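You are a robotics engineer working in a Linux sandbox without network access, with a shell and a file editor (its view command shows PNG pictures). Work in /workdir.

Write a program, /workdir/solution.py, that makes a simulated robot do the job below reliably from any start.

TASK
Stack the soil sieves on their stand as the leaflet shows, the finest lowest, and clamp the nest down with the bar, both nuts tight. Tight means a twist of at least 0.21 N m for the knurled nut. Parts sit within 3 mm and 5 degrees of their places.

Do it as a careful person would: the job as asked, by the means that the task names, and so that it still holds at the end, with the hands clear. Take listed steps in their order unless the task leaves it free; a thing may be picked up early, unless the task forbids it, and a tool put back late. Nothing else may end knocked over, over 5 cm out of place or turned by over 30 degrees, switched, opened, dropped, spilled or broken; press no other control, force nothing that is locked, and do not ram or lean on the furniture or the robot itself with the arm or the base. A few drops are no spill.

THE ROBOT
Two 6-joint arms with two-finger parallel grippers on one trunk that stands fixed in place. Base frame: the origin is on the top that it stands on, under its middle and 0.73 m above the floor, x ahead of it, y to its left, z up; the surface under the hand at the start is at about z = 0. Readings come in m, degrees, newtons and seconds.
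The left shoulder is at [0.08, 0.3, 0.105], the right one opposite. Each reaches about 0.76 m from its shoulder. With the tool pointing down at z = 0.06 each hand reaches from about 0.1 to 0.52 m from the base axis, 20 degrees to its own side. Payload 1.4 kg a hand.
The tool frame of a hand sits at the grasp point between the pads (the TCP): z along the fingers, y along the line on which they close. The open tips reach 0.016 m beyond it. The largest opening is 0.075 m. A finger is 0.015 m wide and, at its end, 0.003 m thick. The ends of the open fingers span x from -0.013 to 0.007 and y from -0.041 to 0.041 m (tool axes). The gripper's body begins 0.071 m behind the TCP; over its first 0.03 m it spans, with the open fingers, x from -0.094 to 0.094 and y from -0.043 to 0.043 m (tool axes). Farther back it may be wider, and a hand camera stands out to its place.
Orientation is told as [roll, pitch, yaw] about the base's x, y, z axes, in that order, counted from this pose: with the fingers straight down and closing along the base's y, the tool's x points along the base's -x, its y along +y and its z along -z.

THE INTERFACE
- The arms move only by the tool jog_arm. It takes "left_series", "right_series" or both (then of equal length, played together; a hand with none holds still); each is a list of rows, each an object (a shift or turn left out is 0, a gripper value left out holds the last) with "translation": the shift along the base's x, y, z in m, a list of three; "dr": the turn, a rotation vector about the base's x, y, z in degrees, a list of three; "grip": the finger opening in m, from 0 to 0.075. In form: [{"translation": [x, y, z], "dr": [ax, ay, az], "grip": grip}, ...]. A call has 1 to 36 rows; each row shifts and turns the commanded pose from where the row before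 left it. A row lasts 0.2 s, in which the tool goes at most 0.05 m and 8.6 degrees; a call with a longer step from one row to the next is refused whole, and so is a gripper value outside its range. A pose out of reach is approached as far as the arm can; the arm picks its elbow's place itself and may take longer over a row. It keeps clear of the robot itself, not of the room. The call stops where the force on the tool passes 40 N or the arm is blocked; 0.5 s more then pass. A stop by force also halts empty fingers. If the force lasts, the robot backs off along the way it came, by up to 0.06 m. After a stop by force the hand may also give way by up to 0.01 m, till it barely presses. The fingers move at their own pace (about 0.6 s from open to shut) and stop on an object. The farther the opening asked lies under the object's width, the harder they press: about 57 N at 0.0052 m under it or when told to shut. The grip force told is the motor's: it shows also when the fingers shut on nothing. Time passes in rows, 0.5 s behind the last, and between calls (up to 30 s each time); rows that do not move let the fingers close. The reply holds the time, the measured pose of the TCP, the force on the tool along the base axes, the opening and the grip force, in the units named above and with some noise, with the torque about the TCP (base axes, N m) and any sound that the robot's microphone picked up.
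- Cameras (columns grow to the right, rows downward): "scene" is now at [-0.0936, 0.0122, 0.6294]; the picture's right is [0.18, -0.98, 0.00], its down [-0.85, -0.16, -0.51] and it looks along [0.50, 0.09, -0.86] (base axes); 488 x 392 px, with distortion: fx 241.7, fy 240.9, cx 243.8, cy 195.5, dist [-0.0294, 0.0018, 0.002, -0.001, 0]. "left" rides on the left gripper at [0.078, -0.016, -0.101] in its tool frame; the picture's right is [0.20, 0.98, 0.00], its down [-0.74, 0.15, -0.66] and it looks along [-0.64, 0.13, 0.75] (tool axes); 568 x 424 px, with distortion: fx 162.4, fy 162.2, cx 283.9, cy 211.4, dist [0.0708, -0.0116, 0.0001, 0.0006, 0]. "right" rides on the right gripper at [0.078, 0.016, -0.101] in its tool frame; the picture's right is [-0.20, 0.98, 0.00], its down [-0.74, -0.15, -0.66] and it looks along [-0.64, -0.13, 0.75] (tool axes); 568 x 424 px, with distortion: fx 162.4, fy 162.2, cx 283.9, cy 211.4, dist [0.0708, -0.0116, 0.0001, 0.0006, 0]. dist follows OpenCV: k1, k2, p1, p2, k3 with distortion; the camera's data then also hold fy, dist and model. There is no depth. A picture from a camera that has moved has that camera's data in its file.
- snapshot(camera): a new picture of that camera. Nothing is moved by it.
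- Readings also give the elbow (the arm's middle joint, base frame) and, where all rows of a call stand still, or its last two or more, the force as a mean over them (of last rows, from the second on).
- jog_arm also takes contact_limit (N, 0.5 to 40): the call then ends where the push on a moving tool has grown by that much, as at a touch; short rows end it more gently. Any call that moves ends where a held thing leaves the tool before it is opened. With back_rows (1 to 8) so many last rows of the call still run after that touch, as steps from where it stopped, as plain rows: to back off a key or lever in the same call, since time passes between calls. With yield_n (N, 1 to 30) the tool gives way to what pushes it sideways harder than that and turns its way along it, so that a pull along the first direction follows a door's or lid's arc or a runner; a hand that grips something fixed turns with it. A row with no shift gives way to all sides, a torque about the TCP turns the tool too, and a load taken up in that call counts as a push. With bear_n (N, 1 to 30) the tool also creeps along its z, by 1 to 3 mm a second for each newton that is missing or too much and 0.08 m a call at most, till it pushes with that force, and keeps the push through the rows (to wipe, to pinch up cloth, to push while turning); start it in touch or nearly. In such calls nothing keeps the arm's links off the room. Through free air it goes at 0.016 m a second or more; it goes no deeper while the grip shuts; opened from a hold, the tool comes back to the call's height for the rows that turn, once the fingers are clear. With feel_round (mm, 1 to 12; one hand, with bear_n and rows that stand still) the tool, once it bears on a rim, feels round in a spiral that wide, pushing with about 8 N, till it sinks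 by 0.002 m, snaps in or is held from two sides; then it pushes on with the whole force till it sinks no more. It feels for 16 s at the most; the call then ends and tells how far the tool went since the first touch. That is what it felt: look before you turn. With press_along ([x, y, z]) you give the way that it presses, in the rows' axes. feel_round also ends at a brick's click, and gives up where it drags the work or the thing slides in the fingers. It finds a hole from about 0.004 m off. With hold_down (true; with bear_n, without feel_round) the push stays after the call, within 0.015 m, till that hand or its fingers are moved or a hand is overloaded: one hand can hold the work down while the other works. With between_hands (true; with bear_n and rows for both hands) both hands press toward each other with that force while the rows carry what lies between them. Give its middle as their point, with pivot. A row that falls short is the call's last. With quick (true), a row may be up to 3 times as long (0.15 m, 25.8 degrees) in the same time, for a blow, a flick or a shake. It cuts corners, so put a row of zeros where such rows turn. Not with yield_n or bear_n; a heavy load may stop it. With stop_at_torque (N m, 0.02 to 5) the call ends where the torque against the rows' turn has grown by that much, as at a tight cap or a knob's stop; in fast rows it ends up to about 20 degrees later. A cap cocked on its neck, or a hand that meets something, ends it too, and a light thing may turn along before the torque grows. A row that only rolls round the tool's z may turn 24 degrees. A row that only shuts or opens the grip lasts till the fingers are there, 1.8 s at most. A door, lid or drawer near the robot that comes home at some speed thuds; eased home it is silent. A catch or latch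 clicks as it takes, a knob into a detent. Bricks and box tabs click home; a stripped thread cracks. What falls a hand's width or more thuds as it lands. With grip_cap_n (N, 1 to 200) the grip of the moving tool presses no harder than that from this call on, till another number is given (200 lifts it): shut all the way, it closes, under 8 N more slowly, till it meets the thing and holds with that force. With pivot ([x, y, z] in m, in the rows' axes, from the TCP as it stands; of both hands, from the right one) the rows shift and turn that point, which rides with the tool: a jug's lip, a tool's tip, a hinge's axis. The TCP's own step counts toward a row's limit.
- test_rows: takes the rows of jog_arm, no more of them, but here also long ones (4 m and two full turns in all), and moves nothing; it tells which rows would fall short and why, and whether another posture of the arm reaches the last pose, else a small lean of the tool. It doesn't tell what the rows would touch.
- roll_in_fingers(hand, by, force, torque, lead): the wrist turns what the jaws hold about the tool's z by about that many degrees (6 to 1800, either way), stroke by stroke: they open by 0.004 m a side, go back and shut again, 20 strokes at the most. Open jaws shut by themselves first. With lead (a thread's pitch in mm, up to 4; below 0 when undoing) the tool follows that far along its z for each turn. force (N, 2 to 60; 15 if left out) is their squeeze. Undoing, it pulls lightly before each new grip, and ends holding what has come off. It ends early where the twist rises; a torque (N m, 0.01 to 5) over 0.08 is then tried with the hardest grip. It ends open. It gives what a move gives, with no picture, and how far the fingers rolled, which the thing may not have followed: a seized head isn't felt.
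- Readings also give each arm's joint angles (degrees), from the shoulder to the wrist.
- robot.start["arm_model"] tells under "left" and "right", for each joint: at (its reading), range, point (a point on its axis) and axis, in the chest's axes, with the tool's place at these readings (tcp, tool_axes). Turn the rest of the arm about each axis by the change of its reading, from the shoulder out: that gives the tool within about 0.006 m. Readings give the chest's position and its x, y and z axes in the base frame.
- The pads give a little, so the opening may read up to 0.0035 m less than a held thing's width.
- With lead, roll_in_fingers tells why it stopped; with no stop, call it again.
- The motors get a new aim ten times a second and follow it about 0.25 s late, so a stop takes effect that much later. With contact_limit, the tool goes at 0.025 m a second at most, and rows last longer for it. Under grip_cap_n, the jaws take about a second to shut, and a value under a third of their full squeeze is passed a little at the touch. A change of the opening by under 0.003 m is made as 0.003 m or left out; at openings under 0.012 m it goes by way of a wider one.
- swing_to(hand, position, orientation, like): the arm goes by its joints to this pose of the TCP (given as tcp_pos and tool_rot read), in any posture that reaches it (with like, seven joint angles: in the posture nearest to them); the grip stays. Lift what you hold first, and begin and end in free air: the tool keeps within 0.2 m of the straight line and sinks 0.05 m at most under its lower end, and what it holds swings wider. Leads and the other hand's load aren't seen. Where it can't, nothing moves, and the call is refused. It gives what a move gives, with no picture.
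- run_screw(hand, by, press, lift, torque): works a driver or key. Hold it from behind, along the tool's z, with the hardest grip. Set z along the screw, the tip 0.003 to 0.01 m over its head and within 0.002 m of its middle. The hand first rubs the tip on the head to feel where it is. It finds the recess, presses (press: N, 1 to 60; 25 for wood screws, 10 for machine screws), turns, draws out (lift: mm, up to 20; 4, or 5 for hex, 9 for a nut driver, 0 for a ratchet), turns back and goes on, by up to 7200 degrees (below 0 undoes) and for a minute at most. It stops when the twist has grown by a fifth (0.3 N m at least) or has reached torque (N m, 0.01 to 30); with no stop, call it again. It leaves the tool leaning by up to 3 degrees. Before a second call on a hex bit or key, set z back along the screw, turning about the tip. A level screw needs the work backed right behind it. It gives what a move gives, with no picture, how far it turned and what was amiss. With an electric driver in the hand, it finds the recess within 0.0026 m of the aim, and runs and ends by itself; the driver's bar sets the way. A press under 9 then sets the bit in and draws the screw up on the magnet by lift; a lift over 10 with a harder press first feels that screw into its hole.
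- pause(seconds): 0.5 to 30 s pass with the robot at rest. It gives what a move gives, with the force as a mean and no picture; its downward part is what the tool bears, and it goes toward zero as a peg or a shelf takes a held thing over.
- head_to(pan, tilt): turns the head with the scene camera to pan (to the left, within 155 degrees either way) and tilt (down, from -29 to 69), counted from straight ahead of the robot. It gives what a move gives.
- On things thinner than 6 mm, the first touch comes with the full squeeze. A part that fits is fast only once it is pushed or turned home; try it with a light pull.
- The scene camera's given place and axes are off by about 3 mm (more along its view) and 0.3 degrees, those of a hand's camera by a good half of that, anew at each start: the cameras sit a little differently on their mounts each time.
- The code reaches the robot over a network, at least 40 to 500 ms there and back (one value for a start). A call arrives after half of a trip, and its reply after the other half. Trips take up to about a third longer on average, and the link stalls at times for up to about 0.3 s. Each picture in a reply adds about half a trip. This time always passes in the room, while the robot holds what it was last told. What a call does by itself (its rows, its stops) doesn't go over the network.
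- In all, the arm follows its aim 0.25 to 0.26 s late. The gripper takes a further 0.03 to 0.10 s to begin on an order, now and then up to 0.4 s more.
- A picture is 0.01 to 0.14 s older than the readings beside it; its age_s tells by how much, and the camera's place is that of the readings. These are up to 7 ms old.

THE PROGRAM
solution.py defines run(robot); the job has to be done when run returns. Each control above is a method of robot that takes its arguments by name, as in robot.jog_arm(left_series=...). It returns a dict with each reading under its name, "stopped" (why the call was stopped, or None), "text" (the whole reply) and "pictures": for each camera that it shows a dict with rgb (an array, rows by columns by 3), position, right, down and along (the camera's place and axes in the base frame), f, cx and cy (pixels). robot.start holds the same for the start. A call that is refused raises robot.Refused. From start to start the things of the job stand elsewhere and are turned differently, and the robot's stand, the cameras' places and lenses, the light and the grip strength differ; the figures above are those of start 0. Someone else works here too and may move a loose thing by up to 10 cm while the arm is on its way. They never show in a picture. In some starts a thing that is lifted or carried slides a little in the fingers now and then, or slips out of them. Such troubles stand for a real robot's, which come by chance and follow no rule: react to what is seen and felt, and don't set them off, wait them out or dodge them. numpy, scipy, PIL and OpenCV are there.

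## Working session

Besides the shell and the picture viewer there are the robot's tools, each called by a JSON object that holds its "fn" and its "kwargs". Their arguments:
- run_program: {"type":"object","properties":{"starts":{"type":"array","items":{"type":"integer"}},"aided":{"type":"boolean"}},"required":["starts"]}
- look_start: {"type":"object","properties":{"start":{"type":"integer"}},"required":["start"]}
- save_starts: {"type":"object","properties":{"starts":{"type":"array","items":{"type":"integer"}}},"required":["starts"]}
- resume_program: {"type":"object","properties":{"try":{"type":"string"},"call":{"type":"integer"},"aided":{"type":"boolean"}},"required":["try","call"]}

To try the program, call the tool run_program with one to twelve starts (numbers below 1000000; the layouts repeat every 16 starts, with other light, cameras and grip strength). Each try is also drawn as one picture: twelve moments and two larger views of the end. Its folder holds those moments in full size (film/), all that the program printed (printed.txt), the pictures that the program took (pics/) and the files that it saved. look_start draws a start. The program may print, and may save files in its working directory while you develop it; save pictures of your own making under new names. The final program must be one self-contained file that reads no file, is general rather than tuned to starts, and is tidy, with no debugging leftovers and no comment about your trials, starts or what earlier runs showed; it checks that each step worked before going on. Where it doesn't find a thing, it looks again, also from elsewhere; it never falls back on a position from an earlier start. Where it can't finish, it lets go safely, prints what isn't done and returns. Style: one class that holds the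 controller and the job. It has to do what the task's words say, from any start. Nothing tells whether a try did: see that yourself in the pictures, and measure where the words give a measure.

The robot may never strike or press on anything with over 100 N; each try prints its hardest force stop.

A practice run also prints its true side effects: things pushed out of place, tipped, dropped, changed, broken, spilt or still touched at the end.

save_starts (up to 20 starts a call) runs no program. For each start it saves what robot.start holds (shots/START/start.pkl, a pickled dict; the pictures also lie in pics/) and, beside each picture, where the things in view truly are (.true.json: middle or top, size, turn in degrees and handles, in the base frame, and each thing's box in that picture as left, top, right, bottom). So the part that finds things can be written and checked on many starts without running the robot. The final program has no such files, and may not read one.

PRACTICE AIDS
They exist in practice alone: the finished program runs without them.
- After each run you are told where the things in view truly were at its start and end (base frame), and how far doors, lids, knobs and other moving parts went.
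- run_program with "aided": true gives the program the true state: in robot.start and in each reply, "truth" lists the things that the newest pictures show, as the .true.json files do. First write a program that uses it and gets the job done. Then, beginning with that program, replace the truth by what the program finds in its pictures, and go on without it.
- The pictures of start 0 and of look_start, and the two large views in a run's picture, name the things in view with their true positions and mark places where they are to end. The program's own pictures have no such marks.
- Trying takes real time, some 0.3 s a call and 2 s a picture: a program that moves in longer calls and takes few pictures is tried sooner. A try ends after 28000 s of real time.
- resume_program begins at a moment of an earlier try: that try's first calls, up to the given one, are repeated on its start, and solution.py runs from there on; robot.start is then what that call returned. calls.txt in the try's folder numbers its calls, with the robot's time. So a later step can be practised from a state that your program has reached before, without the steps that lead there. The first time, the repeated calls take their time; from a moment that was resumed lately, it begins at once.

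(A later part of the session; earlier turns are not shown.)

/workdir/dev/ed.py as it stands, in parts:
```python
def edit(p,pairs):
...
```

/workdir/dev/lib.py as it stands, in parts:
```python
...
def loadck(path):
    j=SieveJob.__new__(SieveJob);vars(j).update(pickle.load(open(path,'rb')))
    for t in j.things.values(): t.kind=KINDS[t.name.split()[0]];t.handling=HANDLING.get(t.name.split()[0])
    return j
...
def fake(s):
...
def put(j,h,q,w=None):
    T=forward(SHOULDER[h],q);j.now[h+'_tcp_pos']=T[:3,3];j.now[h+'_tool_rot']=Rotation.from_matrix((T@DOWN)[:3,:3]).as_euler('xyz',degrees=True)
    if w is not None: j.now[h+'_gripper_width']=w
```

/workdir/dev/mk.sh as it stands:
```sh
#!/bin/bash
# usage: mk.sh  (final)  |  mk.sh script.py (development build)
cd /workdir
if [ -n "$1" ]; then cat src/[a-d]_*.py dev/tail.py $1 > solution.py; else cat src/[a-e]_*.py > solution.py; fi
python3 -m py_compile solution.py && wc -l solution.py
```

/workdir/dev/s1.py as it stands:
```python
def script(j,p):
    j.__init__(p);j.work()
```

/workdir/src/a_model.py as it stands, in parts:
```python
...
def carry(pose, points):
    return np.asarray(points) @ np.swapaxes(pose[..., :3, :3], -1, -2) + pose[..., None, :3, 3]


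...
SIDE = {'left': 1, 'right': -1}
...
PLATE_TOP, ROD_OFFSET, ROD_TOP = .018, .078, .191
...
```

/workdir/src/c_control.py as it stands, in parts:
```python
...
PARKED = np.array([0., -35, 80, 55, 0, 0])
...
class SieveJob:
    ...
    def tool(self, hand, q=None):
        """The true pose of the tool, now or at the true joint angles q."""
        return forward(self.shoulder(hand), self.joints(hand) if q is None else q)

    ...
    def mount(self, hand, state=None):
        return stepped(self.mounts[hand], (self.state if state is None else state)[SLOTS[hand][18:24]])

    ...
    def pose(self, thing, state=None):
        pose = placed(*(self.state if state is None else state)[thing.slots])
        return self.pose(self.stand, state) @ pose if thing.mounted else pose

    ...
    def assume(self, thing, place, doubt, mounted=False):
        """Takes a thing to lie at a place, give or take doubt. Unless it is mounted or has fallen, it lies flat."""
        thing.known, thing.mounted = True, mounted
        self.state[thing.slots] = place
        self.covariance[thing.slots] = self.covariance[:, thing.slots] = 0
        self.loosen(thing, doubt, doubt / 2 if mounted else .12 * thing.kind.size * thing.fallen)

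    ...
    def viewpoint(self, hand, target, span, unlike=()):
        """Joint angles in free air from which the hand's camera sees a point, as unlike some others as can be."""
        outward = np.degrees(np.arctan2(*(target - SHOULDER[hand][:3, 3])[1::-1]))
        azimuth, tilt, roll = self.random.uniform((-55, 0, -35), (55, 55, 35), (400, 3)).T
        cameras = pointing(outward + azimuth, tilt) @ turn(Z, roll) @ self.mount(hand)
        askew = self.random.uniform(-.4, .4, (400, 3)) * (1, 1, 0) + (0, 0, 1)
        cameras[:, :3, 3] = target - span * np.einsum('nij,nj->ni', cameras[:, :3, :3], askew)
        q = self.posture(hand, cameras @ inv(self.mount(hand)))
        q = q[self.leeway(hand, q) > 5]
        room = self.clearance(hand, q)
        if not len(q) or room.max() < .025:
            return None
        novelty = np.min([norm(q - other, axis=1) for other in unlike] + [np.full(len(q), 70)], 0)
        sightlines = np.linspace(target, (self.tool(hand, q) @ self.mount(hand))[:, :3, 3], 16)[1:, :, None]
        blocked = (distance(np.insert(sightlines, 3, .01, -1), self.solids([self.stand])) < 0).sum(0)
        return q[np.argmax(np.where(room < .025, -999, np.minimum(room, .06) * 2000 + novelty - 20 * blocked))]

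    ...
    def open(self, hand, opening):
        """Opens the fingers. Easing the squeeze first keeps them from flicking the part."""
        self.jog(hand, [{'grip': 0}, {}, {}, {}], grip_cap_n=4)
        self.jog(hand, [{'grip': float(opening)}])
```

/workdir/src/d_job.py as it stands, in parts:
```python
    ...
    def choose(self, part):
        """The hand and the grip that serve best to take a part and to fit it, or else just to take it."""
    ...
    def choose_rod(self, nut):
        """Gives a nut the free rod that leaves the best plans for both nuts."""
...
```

```bash
cd /workdir && cat dev/tail.py && cat dev/lib.py && cat dev/s6.py && cat dev/cen5.py && cat dev/brief.py
```

```text
# ================= development wrapper
import sys,pickle,time,traceback
np.set_printoptions(precision=4,suppress=True,linewidth=170)
class Proxy:
    def __init__(s,r): s.r=r;s.start=r.start;s.Refused=r.Refused;s.log=[('start',{},r.start)];s.truth={};s.n=0;s.note(r.start)
    def note(s,o):
        for t in o.get('truth',[]): s.truth.setdefault(t['name'],[]).append(t)
    def __getattr__(s,name):
        def f(**k):
            o=getattr(s.r,name)(**k);s.n+=1;s.log.append((name,k,o));s.note(o)
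            if name!='snapshot':
                h='left' if 'left_series' in k or k.get('hand')=='left' else 'right'
                ex=[(a,b) for a,b in o.items() if 'of reach' in a or 'sound' in a or 'feel' in a]
                print('  #%d %s %s %d t%.1f'%(s.n,name[:4],h[0],len(k.get(h+'_series',[])),o['time_s']),o[h+'_tcp_pos'],'F',o[h+'_force'],'T',o[h+'_torque'],'w',o[h+'_gripper_width'],o[h+'_finger_force'],(o['stopped'] or '')[:70],ex or '',{a:b for a,b in k.items() if 'series' not in a} or '')
            return o
        return f
FITS=[]
_fit=fit
def fit(view,faces,guess,cov,others=()):
    f=_fit(view,faces,guess,cov,others);e=f and outline(view,faces,f.pose,others)
    FITS.append(dict(n=view.n,f=f and vars(f),guess=guess,px=e and e.pixels,cov=cov));return f
class Dev(SieveJob):
    def look(s,c):
        v=super().look(c);v.n=s.robot.n;s.robot.log[-1][2]['hidden']=np.packbits(v.hidden);s.robot.log[-1][2]['last']=s.now;return v
    def tell(s,tag,v,name,r):
        F=FITS[-1];F['name']=tag+' '+name;f=F['f'];F['eye']=s.eye(v)
        print('  @%d %s %s %s %s'%(v.n,v.camera[0],tag,name,r),f and 'sc %.2f ev %d su %.1f d %s'%(f['score'],f['evidence'],f['surprise'],(gap(f['pose'],F['guess'])*([1e3]*3+[57.3]*3)).round(1)),end=' ')
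    def sight(s,v,t):
        r=super().sight(v,t)
        if r is not None: s.tell('sight',v,t.name,r);print(s.state[t.slots].round(4).tolist()[:4+2*(t.fallen or t.mounted)])
        return r
    def seek(s,v,t,r):
        k=len(FITS);o=super().seek(v,t,r);print('  seek @%d'%v.n,t.name,o,['%.2f'%F['f']['score'] for F in FITS[k:] if F['f']]);return o
    def watch(s,v):
        k=len(FITS);r=super().watch(v);FITS[k:]=sorted(FITS[k:],key=lambda F:F['f']['score']-.01*F['f']['surprise'] if F['f'] else -9);s.tell('watch',v,s.loads[v.camera].thing.name,r);H=s.hold(v.camera);print((H[:3,3]*1e3).round(1),'lean %.1f'%lean(s.tool(v.camera)@H));return r
    def route(s,h,g,o):
        t=time.time();p=super().route(h,g,o);print('  route',h,len(p),'%.1fs'%(time.time()-t),'room %.3f'%min(s.clearance(h,np.linspace(a,b,30)).min() for a,b in zip(p,p[1:])));return p
    def choose(s,t):
        t0=time.time();r=super().choose(t);print('CHOOSE',t.name,t.rod,'%.2f'%r[0],r[1],r[1] and ('tilt %.0f'%(180-lean(r[2])),r[2][:3,3]),'%.1fs'%(time.time()-t0));return r
    def lower(s,h,place,rise,*a,**k):
        m=super().lower(h,place,rise,*a,**k);print('   MISS at %.0f:'%(rise*1e3),(m*([1e3]*3+[57.3]*3)).round(1));return m
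    def accept(s,part):
        off=inv(s.seat(part))@s.pose(part);print('   SEAT',part.name,(off[:3,3]*1e3).round(1),lean(off).round(1));return super().accept(part)
    def open(s,h,o):
        if not s.loads[h]: print('   STROKE',[s.state[n.slots[2]].round(4) for n in s.nuts if n.mounted],[(b['centre'],b['yaw']) for b in s.robot.truth.get('knurled nut',[])[-2:] if b['centre'][2]>.1])
        super().open(h,o)
    def close(s,h):
        for n in s.nuts:
            if n.mounted and norm((d:=(inv(s.pose(n))@s.tool(h))[:3,3])[:2])<.03: print('   CLOSE',n.name,(np.r_[d[:2]+.005*(lambda v:v/norm(v))((inv(s.pose(n))@s.tool(h))[:2,2]),d[2]-.0195]*1e3).round(1))
        super().close(h)
    def recover(s): s.mark('failed');s.robot.failed=True;super().recover()
    def remaining(s):
        r=super().remaining();t=r[0][0] if r else 'end'
        if t!=getattr(s.robot,'__dict__').get('title'): s.mark('next '+t);s.robot.title=t
        if r and r[0][0]==getattr(s,'until',0): raise KeyboardInterrupt
        return r
    def mark(s,tag):
        if tag=='failed' and s.robot.truth: print('   ALL',[(t['name'][:6],t['centre'],t['tilt']) for t in s.robot.snapshot(camera='scene').get('truth',[]) if t['name'][:7] not in('soil ba','sieve l') or 'lid' in t['name']])
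        d={k:v for k,v in vars(s).items() if k not in('robot','mishaps')};pickle.dump(d,open('ck_%d.pkl'%s.robot.n,'wb'));print('== MARK',tag,s.robot.n,'real %.0f'%(time.time()-T0),[(v[-1]['centre'],v[-1]['tilt']) for k,v in s.robot.truth.items() if tag.split()[-1] in k or 'stand' in k]);sys.stdout.flush()
    def load(s,path):
        vars(s).update(pickle.load(open(path,'rb')));s.robot.n=int(path.split('_')[-1][:-4]);s.mishaps=RuntimeError,ValueError,s.robot.Refused
        for l in s.loads.values():
            if l: l.mishaps=0
        for t in s.things.values(): t.kind=KINDS[t.name.split()[0]];t.handling=HANDLING.get(t.name.split()[0])
    def report(s):
        sd=np.sqrt(np.diag(s.covariance))
        for h in SIDE: x=s.state[SLOTS[h]];print(h,x[:6].round(1),x[12:18].round(1),(x[18:21]*1e3).round(1),'base',(x[24:]*1e3).round(1),'sd',sd[SLOTS[h]][:6].round(1),(sd[SLOTS[h]][18:21]*1e3).round(1))
        for t in s.things.values(): print(t.name,t.known,s.pose(t)[:3,3],'%.1f'%heading(s.pose(t)),sd[t.slots])
def run(robot):
    global T0
    T0=time.time();out=sys.stdout;sys.stdout=open('out.txt','w');p=Proxy(robot)
    try:
        j=Dev.__new__(Dev);j.robot=p;j.until=None
        try: script(j,p)
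        except KeyboardInterrupt: pass
        except Exception: print(traceback.format_exc());print(traceback.format_exc()[-600:],file=out)
        j.report()
    finally:
        pickle.dump(dict(log=p.log,fits=FITS,n0=p.n-len(p.log)+1),open('log.pkl','wb'));sys.stdout.close();sys.stdout=out;print('real %.0f s, %d calls'%(time.time()-T0,p.n))
import glob,pickle,json,sys,time
exec(compile(''.join(open(f).read() for f in sorted(glob.glob('/workdir/src/[a-d]_*.py'))),'/workdir/solution.py','exec'))
np.set_printoptions(precision=4,suppress=True,linewidth=170)
NAME={'blue sieve':'blue','green sieve':'green','yellow sieve':'yellow','red sieve':'red','clamp bar':'bar','knurled nut':'nut','sieve leaflet':'leaflet','sieve lid':'lid','sieve pan':'pan','sieve stand':'stand','soil bag packet':'packet'}
def truth(s):
    T={}
    for k in (s%16,s%16+16):
      for c in ['scene','left','right']:
        for t in json.load(open(f'/workdir/shots/{k}/pics/000_{c}.true.json'))['things']: T[(NAME[t['name']],tuple(np.round(t['centre'],2)))]=t
    out=[]
    for (n,_),t in T.items():
        x,y,_=t['centre'];yaw=t['yaw']
        if n in('leaflet','packet'): yaw+=90
        W=shift(x,y)@turn(Z,yaw)
        if n=='leaflet': W=W@shift(x=-.092)
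        out.append((n,W))
    return out
def start(s): return pickle.load(open(f'/workdir/shots/{s}/start.pkl','rb'))
def loadlog(pat): return pickle.load(open(glob.glob(f'/workdir/runs/{pat}/log.pkl')[0],'rb'))
def tcp_of(o,h): return frame(o[h+'_tcp_pos'],Rotation.from_euler('xyz',o[h+'_tool_rot'],degrees=True))@DOWN
def oldview(L,i):
    h,p=list(L[i][2]['pictures'].items())[0];v=view_of(p);v.name=h;v.rgb=p['rgb'];o=L[i][2]['last']
    if h!='scene':
        T=inv(v.pose)@tcp_of(o,h);w=o[h+'_gripper_width']
        for s in(-1,1):
            for part in(FINGER_SECTIONS[:3],FINGER_SECTIONS[2:]): hide(v,carry(T,[(x,s*(w/2+y),z) for z,t,a,b in part for x in(a,b) for y in(0,t)]))
        hide(v,carry(T,list(product((.01,-.097),(-.045,.045),(-.064,-.09)))));hide(v,carry(T,list(product((-.015,-.05),(-.03,.03),(-.09,-.17)))))
    return v
def armcov(T0,mm=6,deg=3.5):
    A=np.eye(6);a=T0[:3,3]-[0,-.008,.126];A[:3,3:]=-np.cross(np.eye(3),a);return A@spread(mm/1e3,deg)@A.T
def sheet(ims,cols=4,name='sheet.png'):
    H=max(i.shape[0] for i in ims);W=max(i.shape[1] for i in ims)
    ims=[np.pad(i,((0,H-i.shape[0]),(0,W-i.shape[1]),(0,0))) for i in ims]
    while len(ims)%cols: ims.append(ims[0]*0)
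    cv2.imwrite('/workdir/dev/'+name,np.vstack([np.hstack(ims[i:i+cols]) for i in range(0,len(ims),cols)])[:,:,::-1])
def crop(rgb,uv,O=400,dots=True,flip=True,pad=20):
    c=(uv.min(0)+uv.max(0))/2;S=(uv.max(0)-uv.min(0)).max()+pad;k=O/S*(-1 if flip else 1)
    im=cv2.warpAffine(rgb,np.array([[k,0,O/2-k*c[0]],[0,k,O/2-k*c[1]]]),(O,O),flags=cv2.INTER_CUBIC)
    if dots:
        for a in uv: cv2.circle(im,tuple(np.round(O/2+k*(a-c)).astype(int).tolist()),1,(255,0,255),-1)
    return im
def runlog(n,s='*'):
    D=pickle.load(open(glob.glob('/workdir/runs/%03d_start%s/log.pkl'%(n,s))[0],'rb'));return Rec(**D)
def runview(D,n):
    o=D.log[n-D.n0][2];c,p=list(o['pictures'].items())[0];v=view_of(p);v.camera=c;v.rgb=p['rgb'];v.o=o
    v.hidden=np.unpackbits(o['hidden'])[:v.hidden.size].reshape(v.hidden.shape);return v
def loadck(path):
    j=SieveJob.__new__(SieveJob);vars(j).update(pickle.load(open(path,'rb')))
    for t in j.things.values(): t.kind=KINDS[t.name.split()[0]];t.handling=HANDLING.get(t.name.split()[0])
    return j
EXTRA={5:(.33,-.42),15:(.42,-.5)}
def fake(s):
    class R: Refused=KeyError
    r=R();r.start=start(s);j=SieveJob(r);j.now=dict(j.now);k=0
    for n,W in truth(s):
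        if n=='nut': k+=1;n='nut %d'%k
        j.assume(j.things[n],(W[0,3],W[1,3],0,heading(W),0,30*(n=='leaflet')),.001)
    if k<2: j.assume(j.things['nut 2'],(*EXTRA[s%16],0,0,0,0),.001)
    for h in SIDE: put(j,h,PARKED)
    return j
def put(j,h,q,w=None):
    T=forward(SHOULDER[h],q);j.now[h+'_tcp_pos']=T[:3,3];j.now[h+'_tool_rot']=Rotation.from_matrix((T@DOWN)[:3,:3]).as_euler('xyz',degrees=True)
    if w is not None: j.now[h+'_gripper_width']=w
def chaos(j,p,seed):
    rng=np.random.default_rng(seed);jog=j.jog;count=Counter()
    def wild(hand,rows,**k):
        load=j.loads[hand]
        if load and sys._getframe(2).f_code.co_name=='travel' and sys._getframe(3).f_code.co_name=='hover' and len(rows)>8:
          n=load.thing.name;most,rate=(3,1) if 'nut' in n else (1,.6) if n in('lid','bar') else (1,.2) if n in('blue','green') else (0,0)
          if count[n]<most and rng.random()<rate:
            count[n]+=1;i=int(rng.integers(0,len(rows)-3));w=j.opening(hand)
            print('DROP',n,'row',i,'of',len(rows))
            rows=[dict(r) for r in rows];rows[i]['grip']=min(w+.012,.075);rows=rows[:i+3];jog(hand,rows,**k);print('   dropped near',j.tool(hand)[:3,3])
            jog(hand,[{'grip':0}]);j.aims[hand]=j.reading(hand);return 'the held thing left the tool'
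        return jog(hand,rows,**k)
    j.jog=wild
    mark=j.mark
    def mk(tag):
        del j.jog,j.mark;mark(tag);j.jog=wild;j.mark=mk
    j.mark=mk
def script(j,p):
    j.__init__(p);chaos(j,p,int(abs(p.start['left_tcp_pos'][0]*1e4+p.start['right_tcp_pos'][2]*1e6)))
    j.until='run down nut 2';j.work()
# cen5.py run... : per part, offsets (mm, base axes) believed before release, believed after, true after, true at the end
exec(open('/workdir/dev/lib.py').read())
import re
R=[]
for r in sys.argv[1:]:
  for d in sorted(glob.glob('/workdir/runs/%03d_start*'%int(r))):
    L=pickle.load(open(d+'/log.pkl','rb'))['log']
    def tr(name,b):
        v=[t['centre'] for e in L[:b] for t in e[2].get('truth',[]) if NAME.get(t['name'])==name];return np.array(v[-1])[:2]*1e3 if v else np.full(2,np.nan)
    n=0;yaw=0;P={};miss=None
    for l in open(d+'/out.txt'):
        if m:=re.match(r'  [#@](\d+) ',l): n=int(m[1])
        if m:=re.match(r'  @\d+ \w sight stand True.*, (\S+)\]$',l.rstrip()): yaw=float(m[1])
        if m:=re.match(r'   MISS at 1: \[([^\]]*)\]',l): miss=np.array(m[1].split(),float)
        if l.startswith('CHOOSE'): hand=l.split()[-9 if 0 else 4] if 'nut' not in l else ''
        if (m:=re.match(r'   SEAT (\w+) \[([^\]]*)\] (\S+)',l)) and miss is not None:
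            b=turn(Z,yaw)[:2,:2]@np.array(m[2].split(),float)[:2]
            P[m[1]]=dict(run=d[14:],part=m[1],hand=hand,miss=miss[:2],seen=b,true=tr(m[1],n+1)-tr('stand',n+1),n=n)
    for p in P.values(): p['end']=tr(p['part'],len(L))-tr('stand',len(L));R.append(p)
pickle.dump(R,open('/tmp/cen.pkl','wb'))
# brief.py run [start] : mishaps, false sightings, slides and seats of each try
import sys,re,glob,numpy as np
for d in sorted(glob.glob('/workdir/runs/%03d_start%s'%(int(sys.argv[1]),(sys.argv[2:]or['*'])[0]))):
    out=[];f=[];n=0;seat=[];prev=None;strokes=0
    for l in open(d+'/out.txt'):
        l=l.rstrip();m=re.match(r'  [#@](\d+) ',l);n=int(m[1]) if m else n
        if m:=re.match(r'  (@\d+ \w \w+ .*?) (False|None) (sc \S+ ev \S+ su \S+)?',l): f.append(m[1]+' '+(m[3] or 'None'))
        elif m:=re.match(r'  @\d+ \w watch (\w+(?: \d)?) True sc (\S+) ev \S+ su \S+ d \[([^\]]*)\]',l):
            p=np.array(m[3].split(),float)
            if np.linalg.norm(p[:3])>4 or np.linalg.norm(p[3:])>9: out.append('slide %s @%d %.0fmm %.0fdeg'%(m[1],n,np.linalg.norm(p[:3]),np.linalg.norm(p[3:])))
        elif m:=re.match(r'   SEAT (\w+(?: \d)?) \[([^\]]*)\] (\S+)',l): p=np.array(m[2].split(),float);seat.append('%s%.1f'%(m[1][0],np.hypot(*p[:2])))
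        elif 'Could not' in l: out.append('#%d %s'%(n,l[10:125]))
        elif 'sound' in l: out.append('#%d %s'%(n,l[l.index('sound'):][:50]))
        elif re.search('Not done|Traceback|Error',l): out.append(l[:100])
        strokes+='STROKE' in l
    print('##',d[18:],' '.join(seat),'strokes',strokes)
    if f: print('   false x%d:'%len(f),' | '.join(f[:4]))
    for o in out[:12]: print('   !',o)
```

```bash
cd /workdir && export OMP_NUM_THREADS=1 && cat > /tmp/t1.py <<'E'
exec(open('/workdir/dev/lib.py').read())
j=loadck('runs/039_start110/ck_315.pkl')
for n in j.nuts:
    print(n.name,n.known,n.mounted,j.pose(n)[:3,3])
for h in SIDE: put(j,h,PARKED)
for n in j.nuts:
    if n.known and not n.mounted:
        j.choose_rod(n);r=j.choose(n);print(n.name,r[0],r[1])
for s in range(16):
    j=fake(s);out=[]
    for p in j.stack+j.nuts:
        if p in j.nuts: j.choose_rod(p)
        m,h,g=j.choose(p);out.append('%s %.2f'%(p.name[:3],m))
        j.assume(p,(p.rod*ROD_OFFSET,0,p.handling.seat,0,0,0),.001,True);p.seated=True
    print(s,out)
E
time python3 /tmp/t1.py
```

```text
nut 1 True False [ 0.1651 -0.4026  0.    ]
nut 2 True False [ 0.6153 -0.3546  0.    ]
nut 1 0.03991119492828662 right
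nut 2 3.9356010590310917 right
0 ['pan 3.92', 'blu 3.97', 'gre 3.92', 'yel 4.00', 'red 3.99', 'lid 3.84', 'bar 3.95', 'nut 3.61', 'nut 3.88']
1 ['pan 3.92', 'blu 3.97', 'gre 3.92', 'yel 3.96', 'red 3.96', 'lid 3.99', 'bar 3.74', 'nut 3.95', 'nut 3.90']
2 ['pan 3.94', 'blu 3.93', 'gre 3.94', 'yel 3.98', 'red 3.97', 'lid 4.00', 'bar 3.58', 'nut 3.92', 'nut 3.95']
3 ['pan 3.95', 'blu 3.91', 'gre 3.94', 'yel 3.96', 'red 3.99', 'lid 4.00', 'bar 0.04', 'nut 3.95', 'nut 3.95']
4 ['pan 3.94', 'blu 3.94', 'gre 3.95', 'yel 3.96', 'red 4.00', 'lid 4.00', 'bar 0.04', 'nut 3.95', 'nut 3.90']
5 ['pan 3.91', 'blu 3.96', 'gre 3.91', 'yel 4.00', 'red 4.00', 'lid 3.96', 'bar 3.95', 'nut 3.94', 'nut 3.88']
6 ['pan 3.94', 'blu 3.95', 'gre 3.94', 'yel 3.96', 'red 3.99', 'lid 3.96', 'bar 3.77', 'nut 3.95', 'nut 3.79']
7 ['pan 3.94', 'blu 3.94', 'gre 3.95', 'yel 4.00', 'red 4.00', 'lid 3.98', 'bar -1.00', 'nut 3.93', 'nut 2.99']
8 ['pan 3.91', 'blu 3.95', 'gre 3.91', 'yel 4.00', 'red 3.98', 'lid 3.98', 'bar 3.54', 'nut 3.93', 'nut 3.95']
9 ['pan 3.97', 'blu 3.93', 'gre 3.97', 'yel 3.98', 'red 3.96', 'lid 3.98', 'bar 3.59', 'nut 3.95', 'nut 3.78']
10 ['pan 3.92', 'blu 3.98', 'gre 3.92', 'yel 4.00', 'red 3.98', 'lid 4.00', 'bar 3.94', 'nut 3.95', 'nut 3.84']
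11 ['pan 3.96', 'blu 3.94', 'gre 3.96', 'yel 4.00', 'red 3.94', 'lid 4.00', 'bar 3.61', 'nut 3.95', 'nut 3.88']
12 ['pan 3.96', 'blu 3.94', 'gre 3.96', 'yel 3.99', 'red 4.00', 'lid 3.96', 'bar 3.87', 'nut 3.92', 'nut 3.93']
13 ['pan 3.97', 'blu 3.95', 'gre 3.97', 'yel 3.99', 'red 4.00', 'lid 3.96', 'bar 3.90', 'nut 3.95', 'nut 3.75']
14 ['pan 3.96', 'blu 3.94', 'gre 3.96', 'yel 4.00', 'red 3.93', 'lid 4.00', 'bar 2.97', 'nut 3.91', 'nut 3.15']
15 ['pan 3.95', 'blu 3.95', 'gre 3.95', 'yel 4.00', 'red 3.94', 'lid 4.00', 'bar 2.67', 'nut 3.90', 'nut 3.95']
real	1m44.492s
user	1m43.734s
sys	0m0.119s
```

```bash
cd /workdir && export OMP_NUM_THREADS=1 && cp -r src dev/src_ctx10 && cat > /tmp/e.py <<'E'
exec(open('/workdir/dev/ed.py').read())
edit('src/c_control.py',[
('''        """Joint angles in free air from which the hand's camera sees a point, as unlike some others as can be."""
''','''        """Joint angles in free air from which the hand's camera sees a point: as unlike some others as can be, or
        else from as far above as can be."""
'''),
('''        novelty = np.min([norm(q - other, axis=1) for other in unlike] + [np.full(len(q), 70)], 0)
        sightlines = np.linspace(target, (self.tool(hand, q) @ self.mount(hand))[:, :3, 3], 16)[1:, :, None]
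''','''        eyes = (self.tool(hand, q) @ self.mount(hand))[:, :3, 3]
        merit = np.min([norm(q - other, axis=1) for other in unlike], 0).clip(0, 70) if unlike else 400 * eyes[:, 2]
        sightlines = np.linspace(target, eyes, 16)[1:, :, None]
'''),
("* 2000 + novelty - 20","* 2000 + merit - 20"),
])
E
python3 /tmp/e.py && cat > /tmp/t2.py <<'E'
exec(open('/workdir/dev/lib.py').read())
j=fake(0)
for h in SIDE:
  for tg,span in (((.45,.05,0),.34),((.2,.1,0),.34),((.55,.3,0),.34),((.35,.35,0),.2),((.45,.55,0),.34),((.2,.5,0),.34),((.3,.2,0),.28)):
    tg=np.array(tg,float)*(1,SIDE[h],1)
    q=j.viewpoint(h,tg,span)
    if q is None: print(h,tg,None);continue
    E=j.tool(h,q)@j.mount(h);d=E[:3,3]-tg;p=carry(inv(E),[tg])[0]
    print(h,tg,E[:3,3].round(2),'elev %.0f'%np.degrees(np.arcsin(d[2]/norm(d))),(p[:2]/p[2]).round(2),q.round(0))
E
python3 /tmp/t2.py
```

```text
left [0.45 0.05 0.  ] [0.21 0.05 0.28] elev 49 [ 0.37 -0.27] [-45.  14.  70.  73.  -4.  24.]
left [0.2 0.1 0. ] [0.22 0.37 0.24] elev 41 [-0.38 -0.04] [-10. -17. 112.  80.  -5. -68.]
left [0.55 0.3  0.  ] [0.35 0.2  0.28] elev 51 [ 0.17 -0.25] [-6. 22. 61. 78. -3. 25.]
left [0.35 0.35 0.  ] [0.28 0.27 0.19] elev 60 [ 0.15 -0.39] [ 11.   1. 108.  57.  -1.  25.]
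left [0.45 0.55 0.  ] [0.21 0.51 0.27] elev 48 [ 0.27 -0.31] [ 36.   5.  83.  81. -11. -60.]
left [0.2 0.5 0. ] [0.17 0.26 0.28] elev 50 [ 0.31 -0.24] [ 28. -29. 108.  81.   1.  35.]
left [0.3 0.2 0. ] [0.12 0.2  0.25] elev 55 [ 0.18 -0.39] [-44. -14. 106.  77.   8.   8.]
right [ 0.45 -0.05  0.  ] [ 0.25 -0.14  0.28] elev 52 [-0.01 -0.32] [31. 15. 69. 81.  4. -6.]
right [ 0.2 -0.1  0. ] [ 0.35 -0.3   0.25] elev 45 [ 0.24 -0.11] [23. -4. 99. 81.  9. 99.]
right [ 0.55 -0.3   0.  ] [ 0.32 -0.35  0.27] elev 49 [ 0.15 -0.31] [-14.  21.  65.  82.  12.   7.]
right [ 0.35 -0.35  0.  ] [ 0.29 -0.27  0.2 ] elev 63 [-0.34 -0.39] [ 3. 17. 91. 71. -0. -2.]
right [ 0.45 -0.55  0.  ] [ 0.27 -0.4   0.28] elev 50 [ 0.11 -0.39] [-28.  10.  72.  79.  -8.  -4.]
right [ 0.2 -0.5  0. ] [ 0.29 -0.3   0.28] elev 52 [-0.16 -0.19] [-30. -13. 101.  82.  -7. -70.]
right [ 0.3 -0.2  0. ] [ 0.15 -0.16  0.26] elev 59 [-0.16 -0.34] [ 38.  -4.  98.  80.  -5. -22.]
```

```bash
cd /workdir && dev/mk.sh dev/s1.py
```

```text
1746 solution.py
```

{"fn": "run_program", "kwargs": {"starts": [112,113,114,115,116,117,118,119,124,125,126,127]}}

```text
start 112: the program ran to its end; ended at 1086 s after 711 calls; force stops 0; side effects: none; picture: runs/040_start112/film.png
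truly, at the start (base frame, m): sieve stand middle [0.378, 0.066, 0.096], turned 110.0 degrees; sieve pan middle [0.417, -0.164, 0.015], turned -86.0 degrees; blue sieve middle [0.183, 0.515, 0.018], turned -82.0 degrees; green sieve middle [0.264, -0.362, 0.018], turned 160.0 degrees; yellow sieve middle [0.407, 0.345, 0.018], turned -102.0 degrees; red sieve middle [0.18, -0.127, 0.018], turned -139.0 degrees; sieve lid middle [0.156, 0.194, 0.017], turned 94.0 degrees; clamp bar middle [0.501, 0.517, 0.008], turned -153.0 degrees; knurled nut middle [0.623, -0.271, 0.01], turned -139.0 degrees; knurled nut middle [0.386, -0.397, 0.01], turned -16.0 degrees; soil bag packet middle [0.64, -0.4, 0.025], turned -86.0 degrees; sieve leaflet middle [0.624, 0.101, 0.133], turned -90.0 degrees
truly, at the end (base frame, m): sieve stand middle [0.378, 0.066, 0.096], turned 110.0 degrees; sieve pan middle [0.379, 0.066, 0.033], turned -62.0 degrees; blue sieve middle [0.381, 0.065, 0.059], turned 172.0 degrees; green sieve middle [0.381, 0.065, 0.087], turned -70.0 degrees; yellow sieve middle [0.382, 0.065, 0.115], turned -137.0 degrees; red sieve middle [0.383, 0.066, 0.143], turned -98.0 degrees; sieve lid middle [0.384, 0.066, 0.17], turned 30.0 degrees; clamp bar middle [0.316, 0.368, 0.008], turned -162.0 degrees; knurled nut middle [0.623, -0.271, 0.01], turned -139.0 degrees; knurled nut middle [0.386, -0.397, 0.01], turned -16.0 degrees
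real 2037 s, 711 calls

start 113: the program ran to its end; ended at 1280 s after 574 calls; force stops 0; side effects: none; picture: runs/040_start113/film.png
truly, at the start (base frame, m): sieve stand middle [0.384, -0.078, 0.096], turned 99.0 degrees; sieve pan middle [0.43, -0.332, 0.015], turned -105.0 degrees; blue sieve middle [0.465, 0.389, 0.018], turned 46.0 degrees; green sieve middle [0.245, -0.514, 0.018], turned 92.0 degrees; yellow sieve middle [0.473, 0.174, 0.018], turned -111.0 degrees; red sieve middle [0.246, -0.3, 0.018], turned 92.0 degrees; sieve lid middle [0.124, -0.074, 0.017], turned -95.0 degrees; clamp bar middle [0.21, 0.127, 0.008], turned -177.0 degrees; knurled nut middle [0.414, -0.539, 0.01], turned 101.0 degrees; knurled nut middle [0.45, -0.453, 0.01], turned 92.0 degrees; sieve leaflet middle [0.619, -0.144, 0.133], turned -91.0 degrees; soil bag packet middle [0.64, -0.6, 0.025], turned -86.0 degrees
truly, at the end (base frame, m): sieve stand middle [0.385, -0.078, 0.096], turned 99.0 degrees; sieve pan middle [0.383, -0.078, 0.032], turned -13.0 degrees; blue sieve middle [0.383, -0.079, 0.058], turned -18.0 degrees; green sieve middle [0.383, -0.078, 0.086], turned -140.0 degrees; yellow sieve middle [0.383, -0.077, 0.114], turned -144.0 degrees; red sieve middle [0.382, -0.078, 0.142], turned 150.0 degrees; sieve lid middle [0.383, -0.078, 0.169], turned -128.0 degrees; clamp bar middle [0.384, -0.079, 0.171], turned 99.0 degrees; knurled nut middle [0.373, -0.001, 0.189], turned 54.0 degrees; knurled nut middle [0.397, -0.155, 0.19], turned 171.0 degrees
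real 2385 s, 574 calls

start 114: the program ran to its end; ended at 1212 s after 561 calls; force stops 0; side effects: none; picture: runs/040_start114/film.png
truly, at the start (base frame, m): sieve stand middle [0.28, -0.013, 0.096], turned -176.0 degrees; sieve pan middle [0.416, -0.244, 0.015], turned -87.0 degrees; blue sieve middle [0.287, 0.361, 0.018], turned -77.0 degrees; green sieve middle [0.403, -0.509, 0.018], turned -119.0 degrees; yellow sieve middle [0.396, 0.222, 0.018], turned -90.0 degrees; red sieve middle [0.19, -0.219, 0.018], turned -102.0 degrees; sieve lid middle [0.225, 0.152, 0.017], turned -81.0 degrees; clamp bar middle [0.525, 0.39, 0.008], turned -161.0 degrees; knurled nut middle [0.328, -0.373, 0.01], turned 149.0 degrees; knurled nut middle [0.532, -0.209, 0.01], turned 11.0 degrees; sieve leaflet middle [0.611, 0.068, 0.133], turned -90.0 degrees; soil bag packet middle [0.64, -0.5, 0.025], turned -86.0 degrees
truly, at the end (base frame, m): sieve stand middle [0.28, -0.013, 0.096], turned -176.0 degrees; sieve pan middle [0.279, -0.013, 0.032], turned -64.0 degrees; blue sieve middle [0.279, -0.014, 0.058], turned -91.0 degrees; green sieve middle [0.279, -0.014, 0.086], turned -60.0 degrees; yellow sieve middle [0.279, -0.014, 0.114], turned -118.0 degrees; red sieve middle [0.279, -0.012, 0.142], turned -82.0 degrees; sieve lid middle [0.28, -0.013, 0.169], turned -100.0 degrees; clamp bar middle [0.281, -0.012, 0.171], turned -176.0 degrees; knurled nut middle [0.358, -0.008, 0.189], turned 47.0 degrees; knurled nut middle [0.203, -0.019, 0.19], turned 135.0 degrees
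real 2340 s, 561 calls

start 115: the program ran to its end; ended at 1149 s after 604 calls; force stops 0; side effects: none; picture: runs/040_start115/film.png
truly, at the start (base frame, m): sieve stand middle [0.248, -0.031, 0.096], turned 9.0 degrees; sieve pan middle [0.407, -0.205, 0.015], turned -7.0 degrees; blue sieve middle [0.252, 0.295, 0.018], turned -147.0 degrees; green sieve middle [0.24, -0.359, 0.018], turned -7.0 degrees; yellow sieve middle [0.42, 0.145, 0.018], turned 67.0 degrees; red sieve middle [0.156, -0.201, 0.018], turned 7.0 degrees; sieve lid middle [0.18, 0.133, 0.017], turned 23.0 degrees; clamp bar middle [0.579, 0.342, 0.008], turned -148.0 degrees; knurled nut middle [0.301, -0.487, 0.01], turned 52.0 degrees; knurled nut middle [0.392, -0.301, 0.01], turned -9.0 degrees; soil bag packet middle [0.64, -0.5, 0.025], turned -86.0 degrees; sieve leaflet middle [0.613, -0.03, 0.133], turned -89.0 degrees
truly, at the end (base frame, m): sieve stand middle [0.248, -0.031, 0.096], turned 9.0 degrees; sieve pan middle [0.248, -0.032, 0.032], turned -9.0 degrees; blue sieve middle [0.248, -0.031, 0.058], turned -121.0 degrees; green sieve middle [0.248, -0.03, 0.086], turned -3.0 degrees; yellow sieve middle [0.249, -0.03, 0.114], turned 58.0 degrees; red sieve middle [0.249, -0.03, 0.142], turned 22.0 degrees; sieve lid middle [0.249, -0.03, 0.169], turned 8.0 degrees; clamp bar middle [0.249, -0.031, 0.171], turned -171.0 degrees; knurled nut middle [0.171, -0.043, 0.19], turned -147.0 degrees; knurled nut middle [0.325, -0.019, 0.189], turned -116.0 degrees
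real 2213 s, 604 calls

start 116: the program ran to its end; ended at 1322 s after 595 calls; force stops 0; side effects: none; picture: runs/040_start116/film.png
truly, at the start (base frame, m): sieve stand middle [0.357, -0.117, 0.096], turned 11.0 degrees; sieve pan middle [0.614, -0.427, 0.015], turned 154.0 degrees; blue sieve middle [0.215, 0.238, 0.018], turned -92.0 degrees; green sieve middle [0.16, -0.44, 0.018], turned 81.0 degrees; yellow sieve middle [0.432, 0.094, 0.018], turned 100.0 degrees; red sieve middle [0.334, -0.305, 0.018], turned -141.0 degrees; sieve lid middle [0.257, 0.084, 0.017], turned 145.0 degrees; clamp bar middle [0.531, 0.288, 0.008], turned -29.0 degrees; knurled nut middle [0.289, -0.466, 0.01], turned -65.0 degrees; knurled nut middle [0.354, -0.527, 0.01], turned 152.0 degrees; sieve leaflet middle [0.611, -0.03, 0.133], turned -90.0 degrees; soil bag packet middle [0.64, -0.6, 0.025], turned -86.0 degrees
truly, at the end (base frame, m): sieve stand middle [0.357, -0.117, 0.096], turned 12.0 degrees; sieve pan middle [0.355, -0.116, 0.033], turned -163.0 degrees; blue sieve middle [0.355, -0.116, 0.058], turned -131.0 degrees; green sieve middle [0.356, -0.117, 0.086], turned 158.0 degrees; yellow sieve middle [0.356, -0.118, 0.114], turned 86.0 degrees; red sieve middle [0.356, -0.117, 0.142], turned -105.0 degrees; sieve lid middle [0.356, -0.116, 0.169], turned 115.0 degrees; clamp bar middle [0.356, -0.117, 0.171], turned -169.0 degrees; knurled nut middle [0.28, -0.133, 0.19], turned 62.0 degrees; knurled nut middle [0.433, -0.102, 0.189], turned 91.0 degrees
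real 2498 s, 595 calls

start 117: the program ran to its end; ended at 1193 s after 570 calls; force stops 0; side effects: none; picture: runs/040_start117/film.png
truly, at the start (base frame, m): sieve stand middle [0.296, 0.039, 0.096], turned -17.0 degrees; sieve pan middle [0.423, -0.318, 0.015], turned -96.0 degrees; blue sieve middle [0.255, 0.407, 0.018], turned -90.0 degrees; green sieve middle [0.254, -0.317, 0.018], turned -178.0 degrees; yellow sieve middle [0.419, 0.225, 0.018], turned -81.0 degrees; red sieve middle [0.183, -0.133, 0.018], turned 18.0 degrees; sieve lid middle [0.249, 0.219, 0.017], turned -90.0 degrees; clamp bar middle [0.406, 0.534, 0.008], turned 9.0 degrees; knurled nut middle [0.534, -0.45, 0.01], turned -95.0 degrees; soil bag packet middle [0.64, -0.45, 0.025], turned -86.0 degrees; sieve leaflet middle [0.611, -0.029, 0.133], turned -91.0 degrees
truly, at the end (base frame, m): sieve stand middle [0.296, 0.039, 0.096], turned -17.0 degrees; sieve pan middle [0.297, 0.038, 0.032], turned -107.0 degrees; blue sieve middle [0.296, 0.039, 0.058], turned -132.0 degrees; green sieve middle [0.296, 0.038, 0.086], turned 154.0 degrees; yellow sieve middle [0.295, 0.039, 0.114], turned -116.0 degrees; red sieve middle [0.296, 0.039, 0.142], turned 44.0 degrees; sieve lid middle [0.296, 0.039, 0.169], turned -131.0 degrees; clamp bar middle [0.296, 0.038, 0.171], turned -17.0 degrees; knurled nut middle [0.371, 0.016, 0.19], turned 10.0 degrees; knurled nut middle [0.221, 0.061, 0.189], turned -138.0 degrees
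real 2193 s, 570 calls

start 118: the program ran to its end; ended at 1207 s after 599 calls; force stops 0; side effects: none; picture: runs/040_start118/film.png
truly, at the start (base frame, m): sieve stand middle [0.39, -0.018, 0.096], turned 90.0 degrees; sieve pan middle [0.437, -0.53, 0.015], turned -44.0 degrees; blue sieve middle [0.219, 0.348, 0.018], turned -92.0 degrees; green sieve middle [0.228, -0.372, 0.018], turned 120.0 degrees; yellow sieve middle [0.391, 0.159, 0.018], turned -87.0 degrees; red sieve middle [0.273, -0.199, 0.018], turned -73.0 degrees; sieve lid middle [0.251, 0.214, 0.017], turned -168.0 degrees; clamp bar middle [0.47, 0.364, 0.008], turned 87.0 degrees; knurled nut middle [0.499, -0.35, 0.01], turned -76.0 degrees; knurled nut middle [0.434, -0.36, 0.01], turned 94.0 degrees; sieve leaflet middle [0.624, -0.056, 0.133], turned -90.0 degrees; soil bag packet middle [0.64, -0.5, 0.025], turned -86.0 degrees
truly, at the end (base frame, m): sieve stand middle [0.39, -0.018, 0.096], turned 90.0 degrees; sieve pan middle [0.39, -0.017, 0.032], turned 53.0 degrees; blue sieve middle [0.389, -0.018, 0.058], turned 154.0 degrees; green sieve middle [0.389, -0.017, 0.086], turned -122.0 degrees; yellow sieve middle [0.389, -0.018, 0.114], turned -88.0 degrees; red sieve middle [0.389, -0.017, 0.142], turned -56.0 degrees; sieve lid middle [0.389, -0.017, 0.169], turned 162.0 degrees; clamp bar middle [0.389, -0.018, 0.171], turned -90.0 degrees; knurled nut middle [0.39, -0.096, 0.19], turned 15.0 degrees; knurled nut middle [0.39, 0.06, 0.189], turned -97.0 degrees
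real 2356 s, 599 calls

start 119: the program ran to its end; ended at 676 s after 288 calls; force stops 0; side effects: none; picture: runs/040_start119/film.png
truly, at the start (base frame, m): sieve stand middle [0.247, 0.179, 0.096], turned 17.0 degrees; sieve pan middle [0.406, -0.02, 0.015], turned -12.0 degrees; blue sieve middle [0.381, 0.58, 0.018], turned -28.0 degrees; green sieve middle [0.171, -0.161, 0.018], turned -98.0 degrees; yellow sieve middle [0.422, 0.411, 0.018], turned -82.0 degrees; red sieve middle [0.157, -0.01, 0.018], turned 40.0 degrees; sieve lid middle [0.281, 0.38, 0.017], turned -108.0 degrees; clamp bar middle [0.586, 0.594, 0.008], turned 130.0 degrees; knurled nut middle [0.368, -0.137, 0.01], turned -99.0 degrees; knurled nut middle [0.607, -0.157, 0.01], turned -112.0 degrees; soil bag packet middle [0.64, -0.3, 0.025], turned -86.0 degrees; sieve leaflet middle [0.604, 0.096, 0.133], turned -93.0 degrees
truly, at the end (base frame, m): sieve stand middle [0.247, 0.179, 0.096], turned 17.0 degrees; sieve pan middle [0.247, 0.179, 0.033], turned 39.0 degrees; blue sieve middle [0.247, 0.179, 0.059], turned -60.0 degrees; green sieve middle [0.246, 0.18, 0.087], turned -25.0 degrees; yellow sieve middle [0.246, 0.18, 0.115], turned -126.0 degrees; red sieve middle [0.247, 0.18, 0.143], turned 86.0 degrees; sieve lid middle [0.247, 0.179, 0.17], turned -175.0 degrees; clamp bar middle [0.631, 0.664, 0.008], turned 130.0 degrees; knurled nut middle [0.368, -0.137, 0.01], turned -99.0 degrees; knurled nut middle [0.607, -0.157, 0.01], turned -112.0 degrees
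real 1088 s, 288 calls

start 124: the program ran to its end; ended at 1046 s after 573 calls; force stops 0; side effects: none; picture: runs/040_start124/film.png
truly, at the start (base frame, m): sieve stand middle [0.342, 0.072, 0.096], turned -167.0 degrees; sieve pan middle [0.523, -0.243, 0.015], turned 81.0 degrees; blue sieve middle [0.304, 0.46, 0.018], turned 5.0 degrees; green sieve middle [0.304, -0.364, 0.018], turned -96.0 degrees; yellow sieve middle [0.415, 0.285, 0.018], turned -87.0 degrees; red sieve middle [0.182, -0.113, 0.018], turned -135.0 degrees; sieve lid middle [0.266, 0.27, 0.017], turned -176.0 degrees; clamp bar middle [0.558, 0.502, 0.008], turned 50.0 degrees; knurled nut middle [0.384, -0.095, 0.01], turned 6.0 degrees; knurled nut middle [0.505, -0.373, 0.01], turned 10.0 degrees; soil bag packet middle [0.64, -0.4, 0.025], turned -86.0 degrees; sieve leaflet middle [0.609, 0.08, 0.133], turned -90.0 degrees
truly, at the end (base frame, m): sieve stand middle [0.342, 0.072, 0.096], turned -167.0 degrees; sieve pan middle [0.341, 0.072, 0.032], turned 109.0 degrees; blue sieve middle [0.342, 0.072, 0.058], turned -42.0 degrees; green sieve middle [0.342, 0.072, 0.086], turned -35.0 degrees; yellow sieve middle [0.342, 0.072, 0.114], turned -116.0 degrees; red sieve middle [0.341, 0.072, 0.142], turned -99.0 degrees; sieve lid middle [0.342, 0.072, 0.169], turned 136.0 degrees; clamp bar middle [0.342, 0.071, 0.171], turned 13.0 degrees; knurled nut middle [0.418, 0.089, 0.19], turned 74.0 degrees; knurled nut middle [0.265, 0.055, 0.189], turned -105.0 degrees
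real 2163 s, 573 calls

start 125: the program ran to its end; ended at 1113 s after 563 calls; force stops 0; side effects: none; picture: runs/040_start125/film.png
truly, at the start (base frame, m): sieve stand middle [0.315, 0.048, 0.096], turned 87.0 degrees; sieve pan middle [0.426, -0.147, 0.015], turned 90.0 degrees; blue sieve middle [0.341, 0.431, 0.018], turned 95.0 degrees; green sieve middle [0.273, -0.333, 0.018], turned 13.0 degrees; yellow sieve middle [0.422, 0.228, 0.018], turned -87.0 degrees; red sieve middle [0.272, -0.161, 0.018], turned 112.0 degrees; sieve lid middle [0.249, 0.258, 0.017], turned -125.0 degrees; clamp bar middle [0.533, 0.461, 0.008], turned -176.0 degrees; knurled nut middle [0.386, -0.274, 0.01], turned -84.0 degrees; knurled nut middle [0.405, -0.396, 0.01], turned -21.0 degrees; soil bag packet middle [0.64, -0.4, 0.025], turned -86.0 degrees; sieve leaflet middle [0.621, 0.076, 0.133], turned -91.0 degrees
truly, at the end (base frame, m): sieve stand middle [0.315, 0.048, 0.096], turned 87.0 degrees; sieve pan middle [0.314, 0.047, 0.032], turned 147.0 degrees; blue sieve middle [0.314, 0.048, 0.058], turned 8.0 degrees; green sieve middle [0.314, 0.047, 0.086], turned 106.0 degrees; yellow sieve middle [0.315, 0.048, 0.114], turned -126.0 degrees; red sieve middle [0.314, 0.048, 0.142], turned 127.0 degrees; sieve lid middle [0.314, 0.048, 0.169], turned 172.0 degrees; clamp bar middle [0.315, 0.047, 0.171], turned 87.0 degrees; knurled nut middle [0.319, 0.126, 0.189], turned 164.0 degrees; knurled nut middle [0.311, -0.03, 0.19], turned 99.0 degrees
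real 2156 s, 563 calls

start 126: the program ran to its end; ended at 530 s after 263 calls; force stops 0; side effects: none; picture: runs/040_start126/film.png
truly, at the start (base frame, m): sieve stand middle [0.331, -0.12, 0.096], turned -7.0 degrees; sieve pan middle [0.422, -0.344, 0.015], turned -147.0 degrees; blue sieve middle [0.186, 0.256, 0.018], turned -66.0 degrees; green sieve middle [0.358, -0.55, 0.018], turned 132.0 degrees; yellow sieve middle [0.292, 0.054, 0.018], turned 84.0 degrees; red sieve middle [0.201, -0.282, 0.018], turned -30.0 degrees; sieve lid middle [0.146, -0.016, 0.017], turned -173.0 degrees; clamp bar middle [0.534, 0.271, 0.008], turned 164.0 degrees; knurled nut middle [0.61, -0.356, 0.01], turned 174.0 degrees; knurled nut middle [0.161, -0.402, 0.01], turned -146.0 degrees; sieve leaflet middle [0.614, -0.049, 0.133], turned -89.0 degrees; soil bag packet middle [0.64, -0.6, 0.025], turned -86.0 degrees
truly, at the end (base frame, m): sieve stand middle [0.331, -0.12, 0.096], turned -7.0 degrees; sieve pan middle [0.308, -0.136, 0.04], turned -123.0 degrees; blue sieve middle [0.157, 0.19, 0.049], turned -6.0 degrees; green sieve middle [0.226, 0.211, 0.049], turned -22.0 degrees; yellow sieve middle [0.094, 0.466, 0.05], turned 132.0 degrees; red sieve middle [0.285, 0.135, 0.018], turned 7.0 degrees; sieve lid middle [0.146, -0.016, 0.017], turned -173.0 degrees; clamp bar middle [0.534, 0.271, 0.008], turned 164.0 degrees; knurled nut middle [0.61, -0.356, 0.01], turned 174.0 degrees; knurled nut middle [0.161, -0.402, 0.01], turned -146.0 degrees
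real 988 s, 263 calls

start 127: the program ran to its end; ended at 1151 s after 595 calls; force stops 0; side effects: none; picture: runs/040_start127/film.png
truly, at the start (base frame, m): sieve stand middle [0.388, -0.111, 0.096], turned -106.0 degrees; sieve pan middle [0.474, -0.397, 0.015], turned -163.0 degrees; blue sieve middle [0.128, 0.152, 0.018], turned -71.0 degrees; green sieve middle [0.289, -0.585, 0.018], turned -177.0 degrees; yellow sieve middle [0.345, 0.088, 0.018], turned -60.0 degrees; red sieve middle [0.218, -0.274, 0.018], turned -83.0 degrees; sieve lid middle [0.134, -0.052, 0.017], turned -152.0 degrees; clamp bar middle [0.367, 0.282, 0.008], turned 76.0 degrees; knurled nut middle [0.356, -0.307, 0.01], turned 66.0 degrees; sieve leaflet middle [0.615, -0.097, 0.133], turned -89.0 degrees; soil bag packet middle [0.64, -0.6, 0.025], turned -86.0 degrees
truly, at the end (base frame, m): sieve stand middle [0.388, -0.111, 0.096], turned -106.0 degrees; sieve pan middle [0.386, -0.111, 0.032], turned -104.0 degrees; blue sieve middle [0.386, -0.111, 0.058], turned -129.0 degrees; green sieve middle [0.386, -0.111, 0.086], turned -80.0 degrees; yellow sieve middle [0.386, -0.11, 0.114], turned -82.0 degrees; red sieve middle [0.386, -0.111, 0.142], turned -79.0 degrees; sieve lid middle [0.387, -0.111, 0.169], turned 162.0 degrees; clamp bar middle [0.387, -0.11, 0.171], turned 74.0 degrees; knurled nut middle [0.366, -0.186, 0.19], turned 149.0 degrees; knurled nut middle [0.41, -0.036, 0.189], turned 23.0 degrees
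real 2220 s, 595 calls
```

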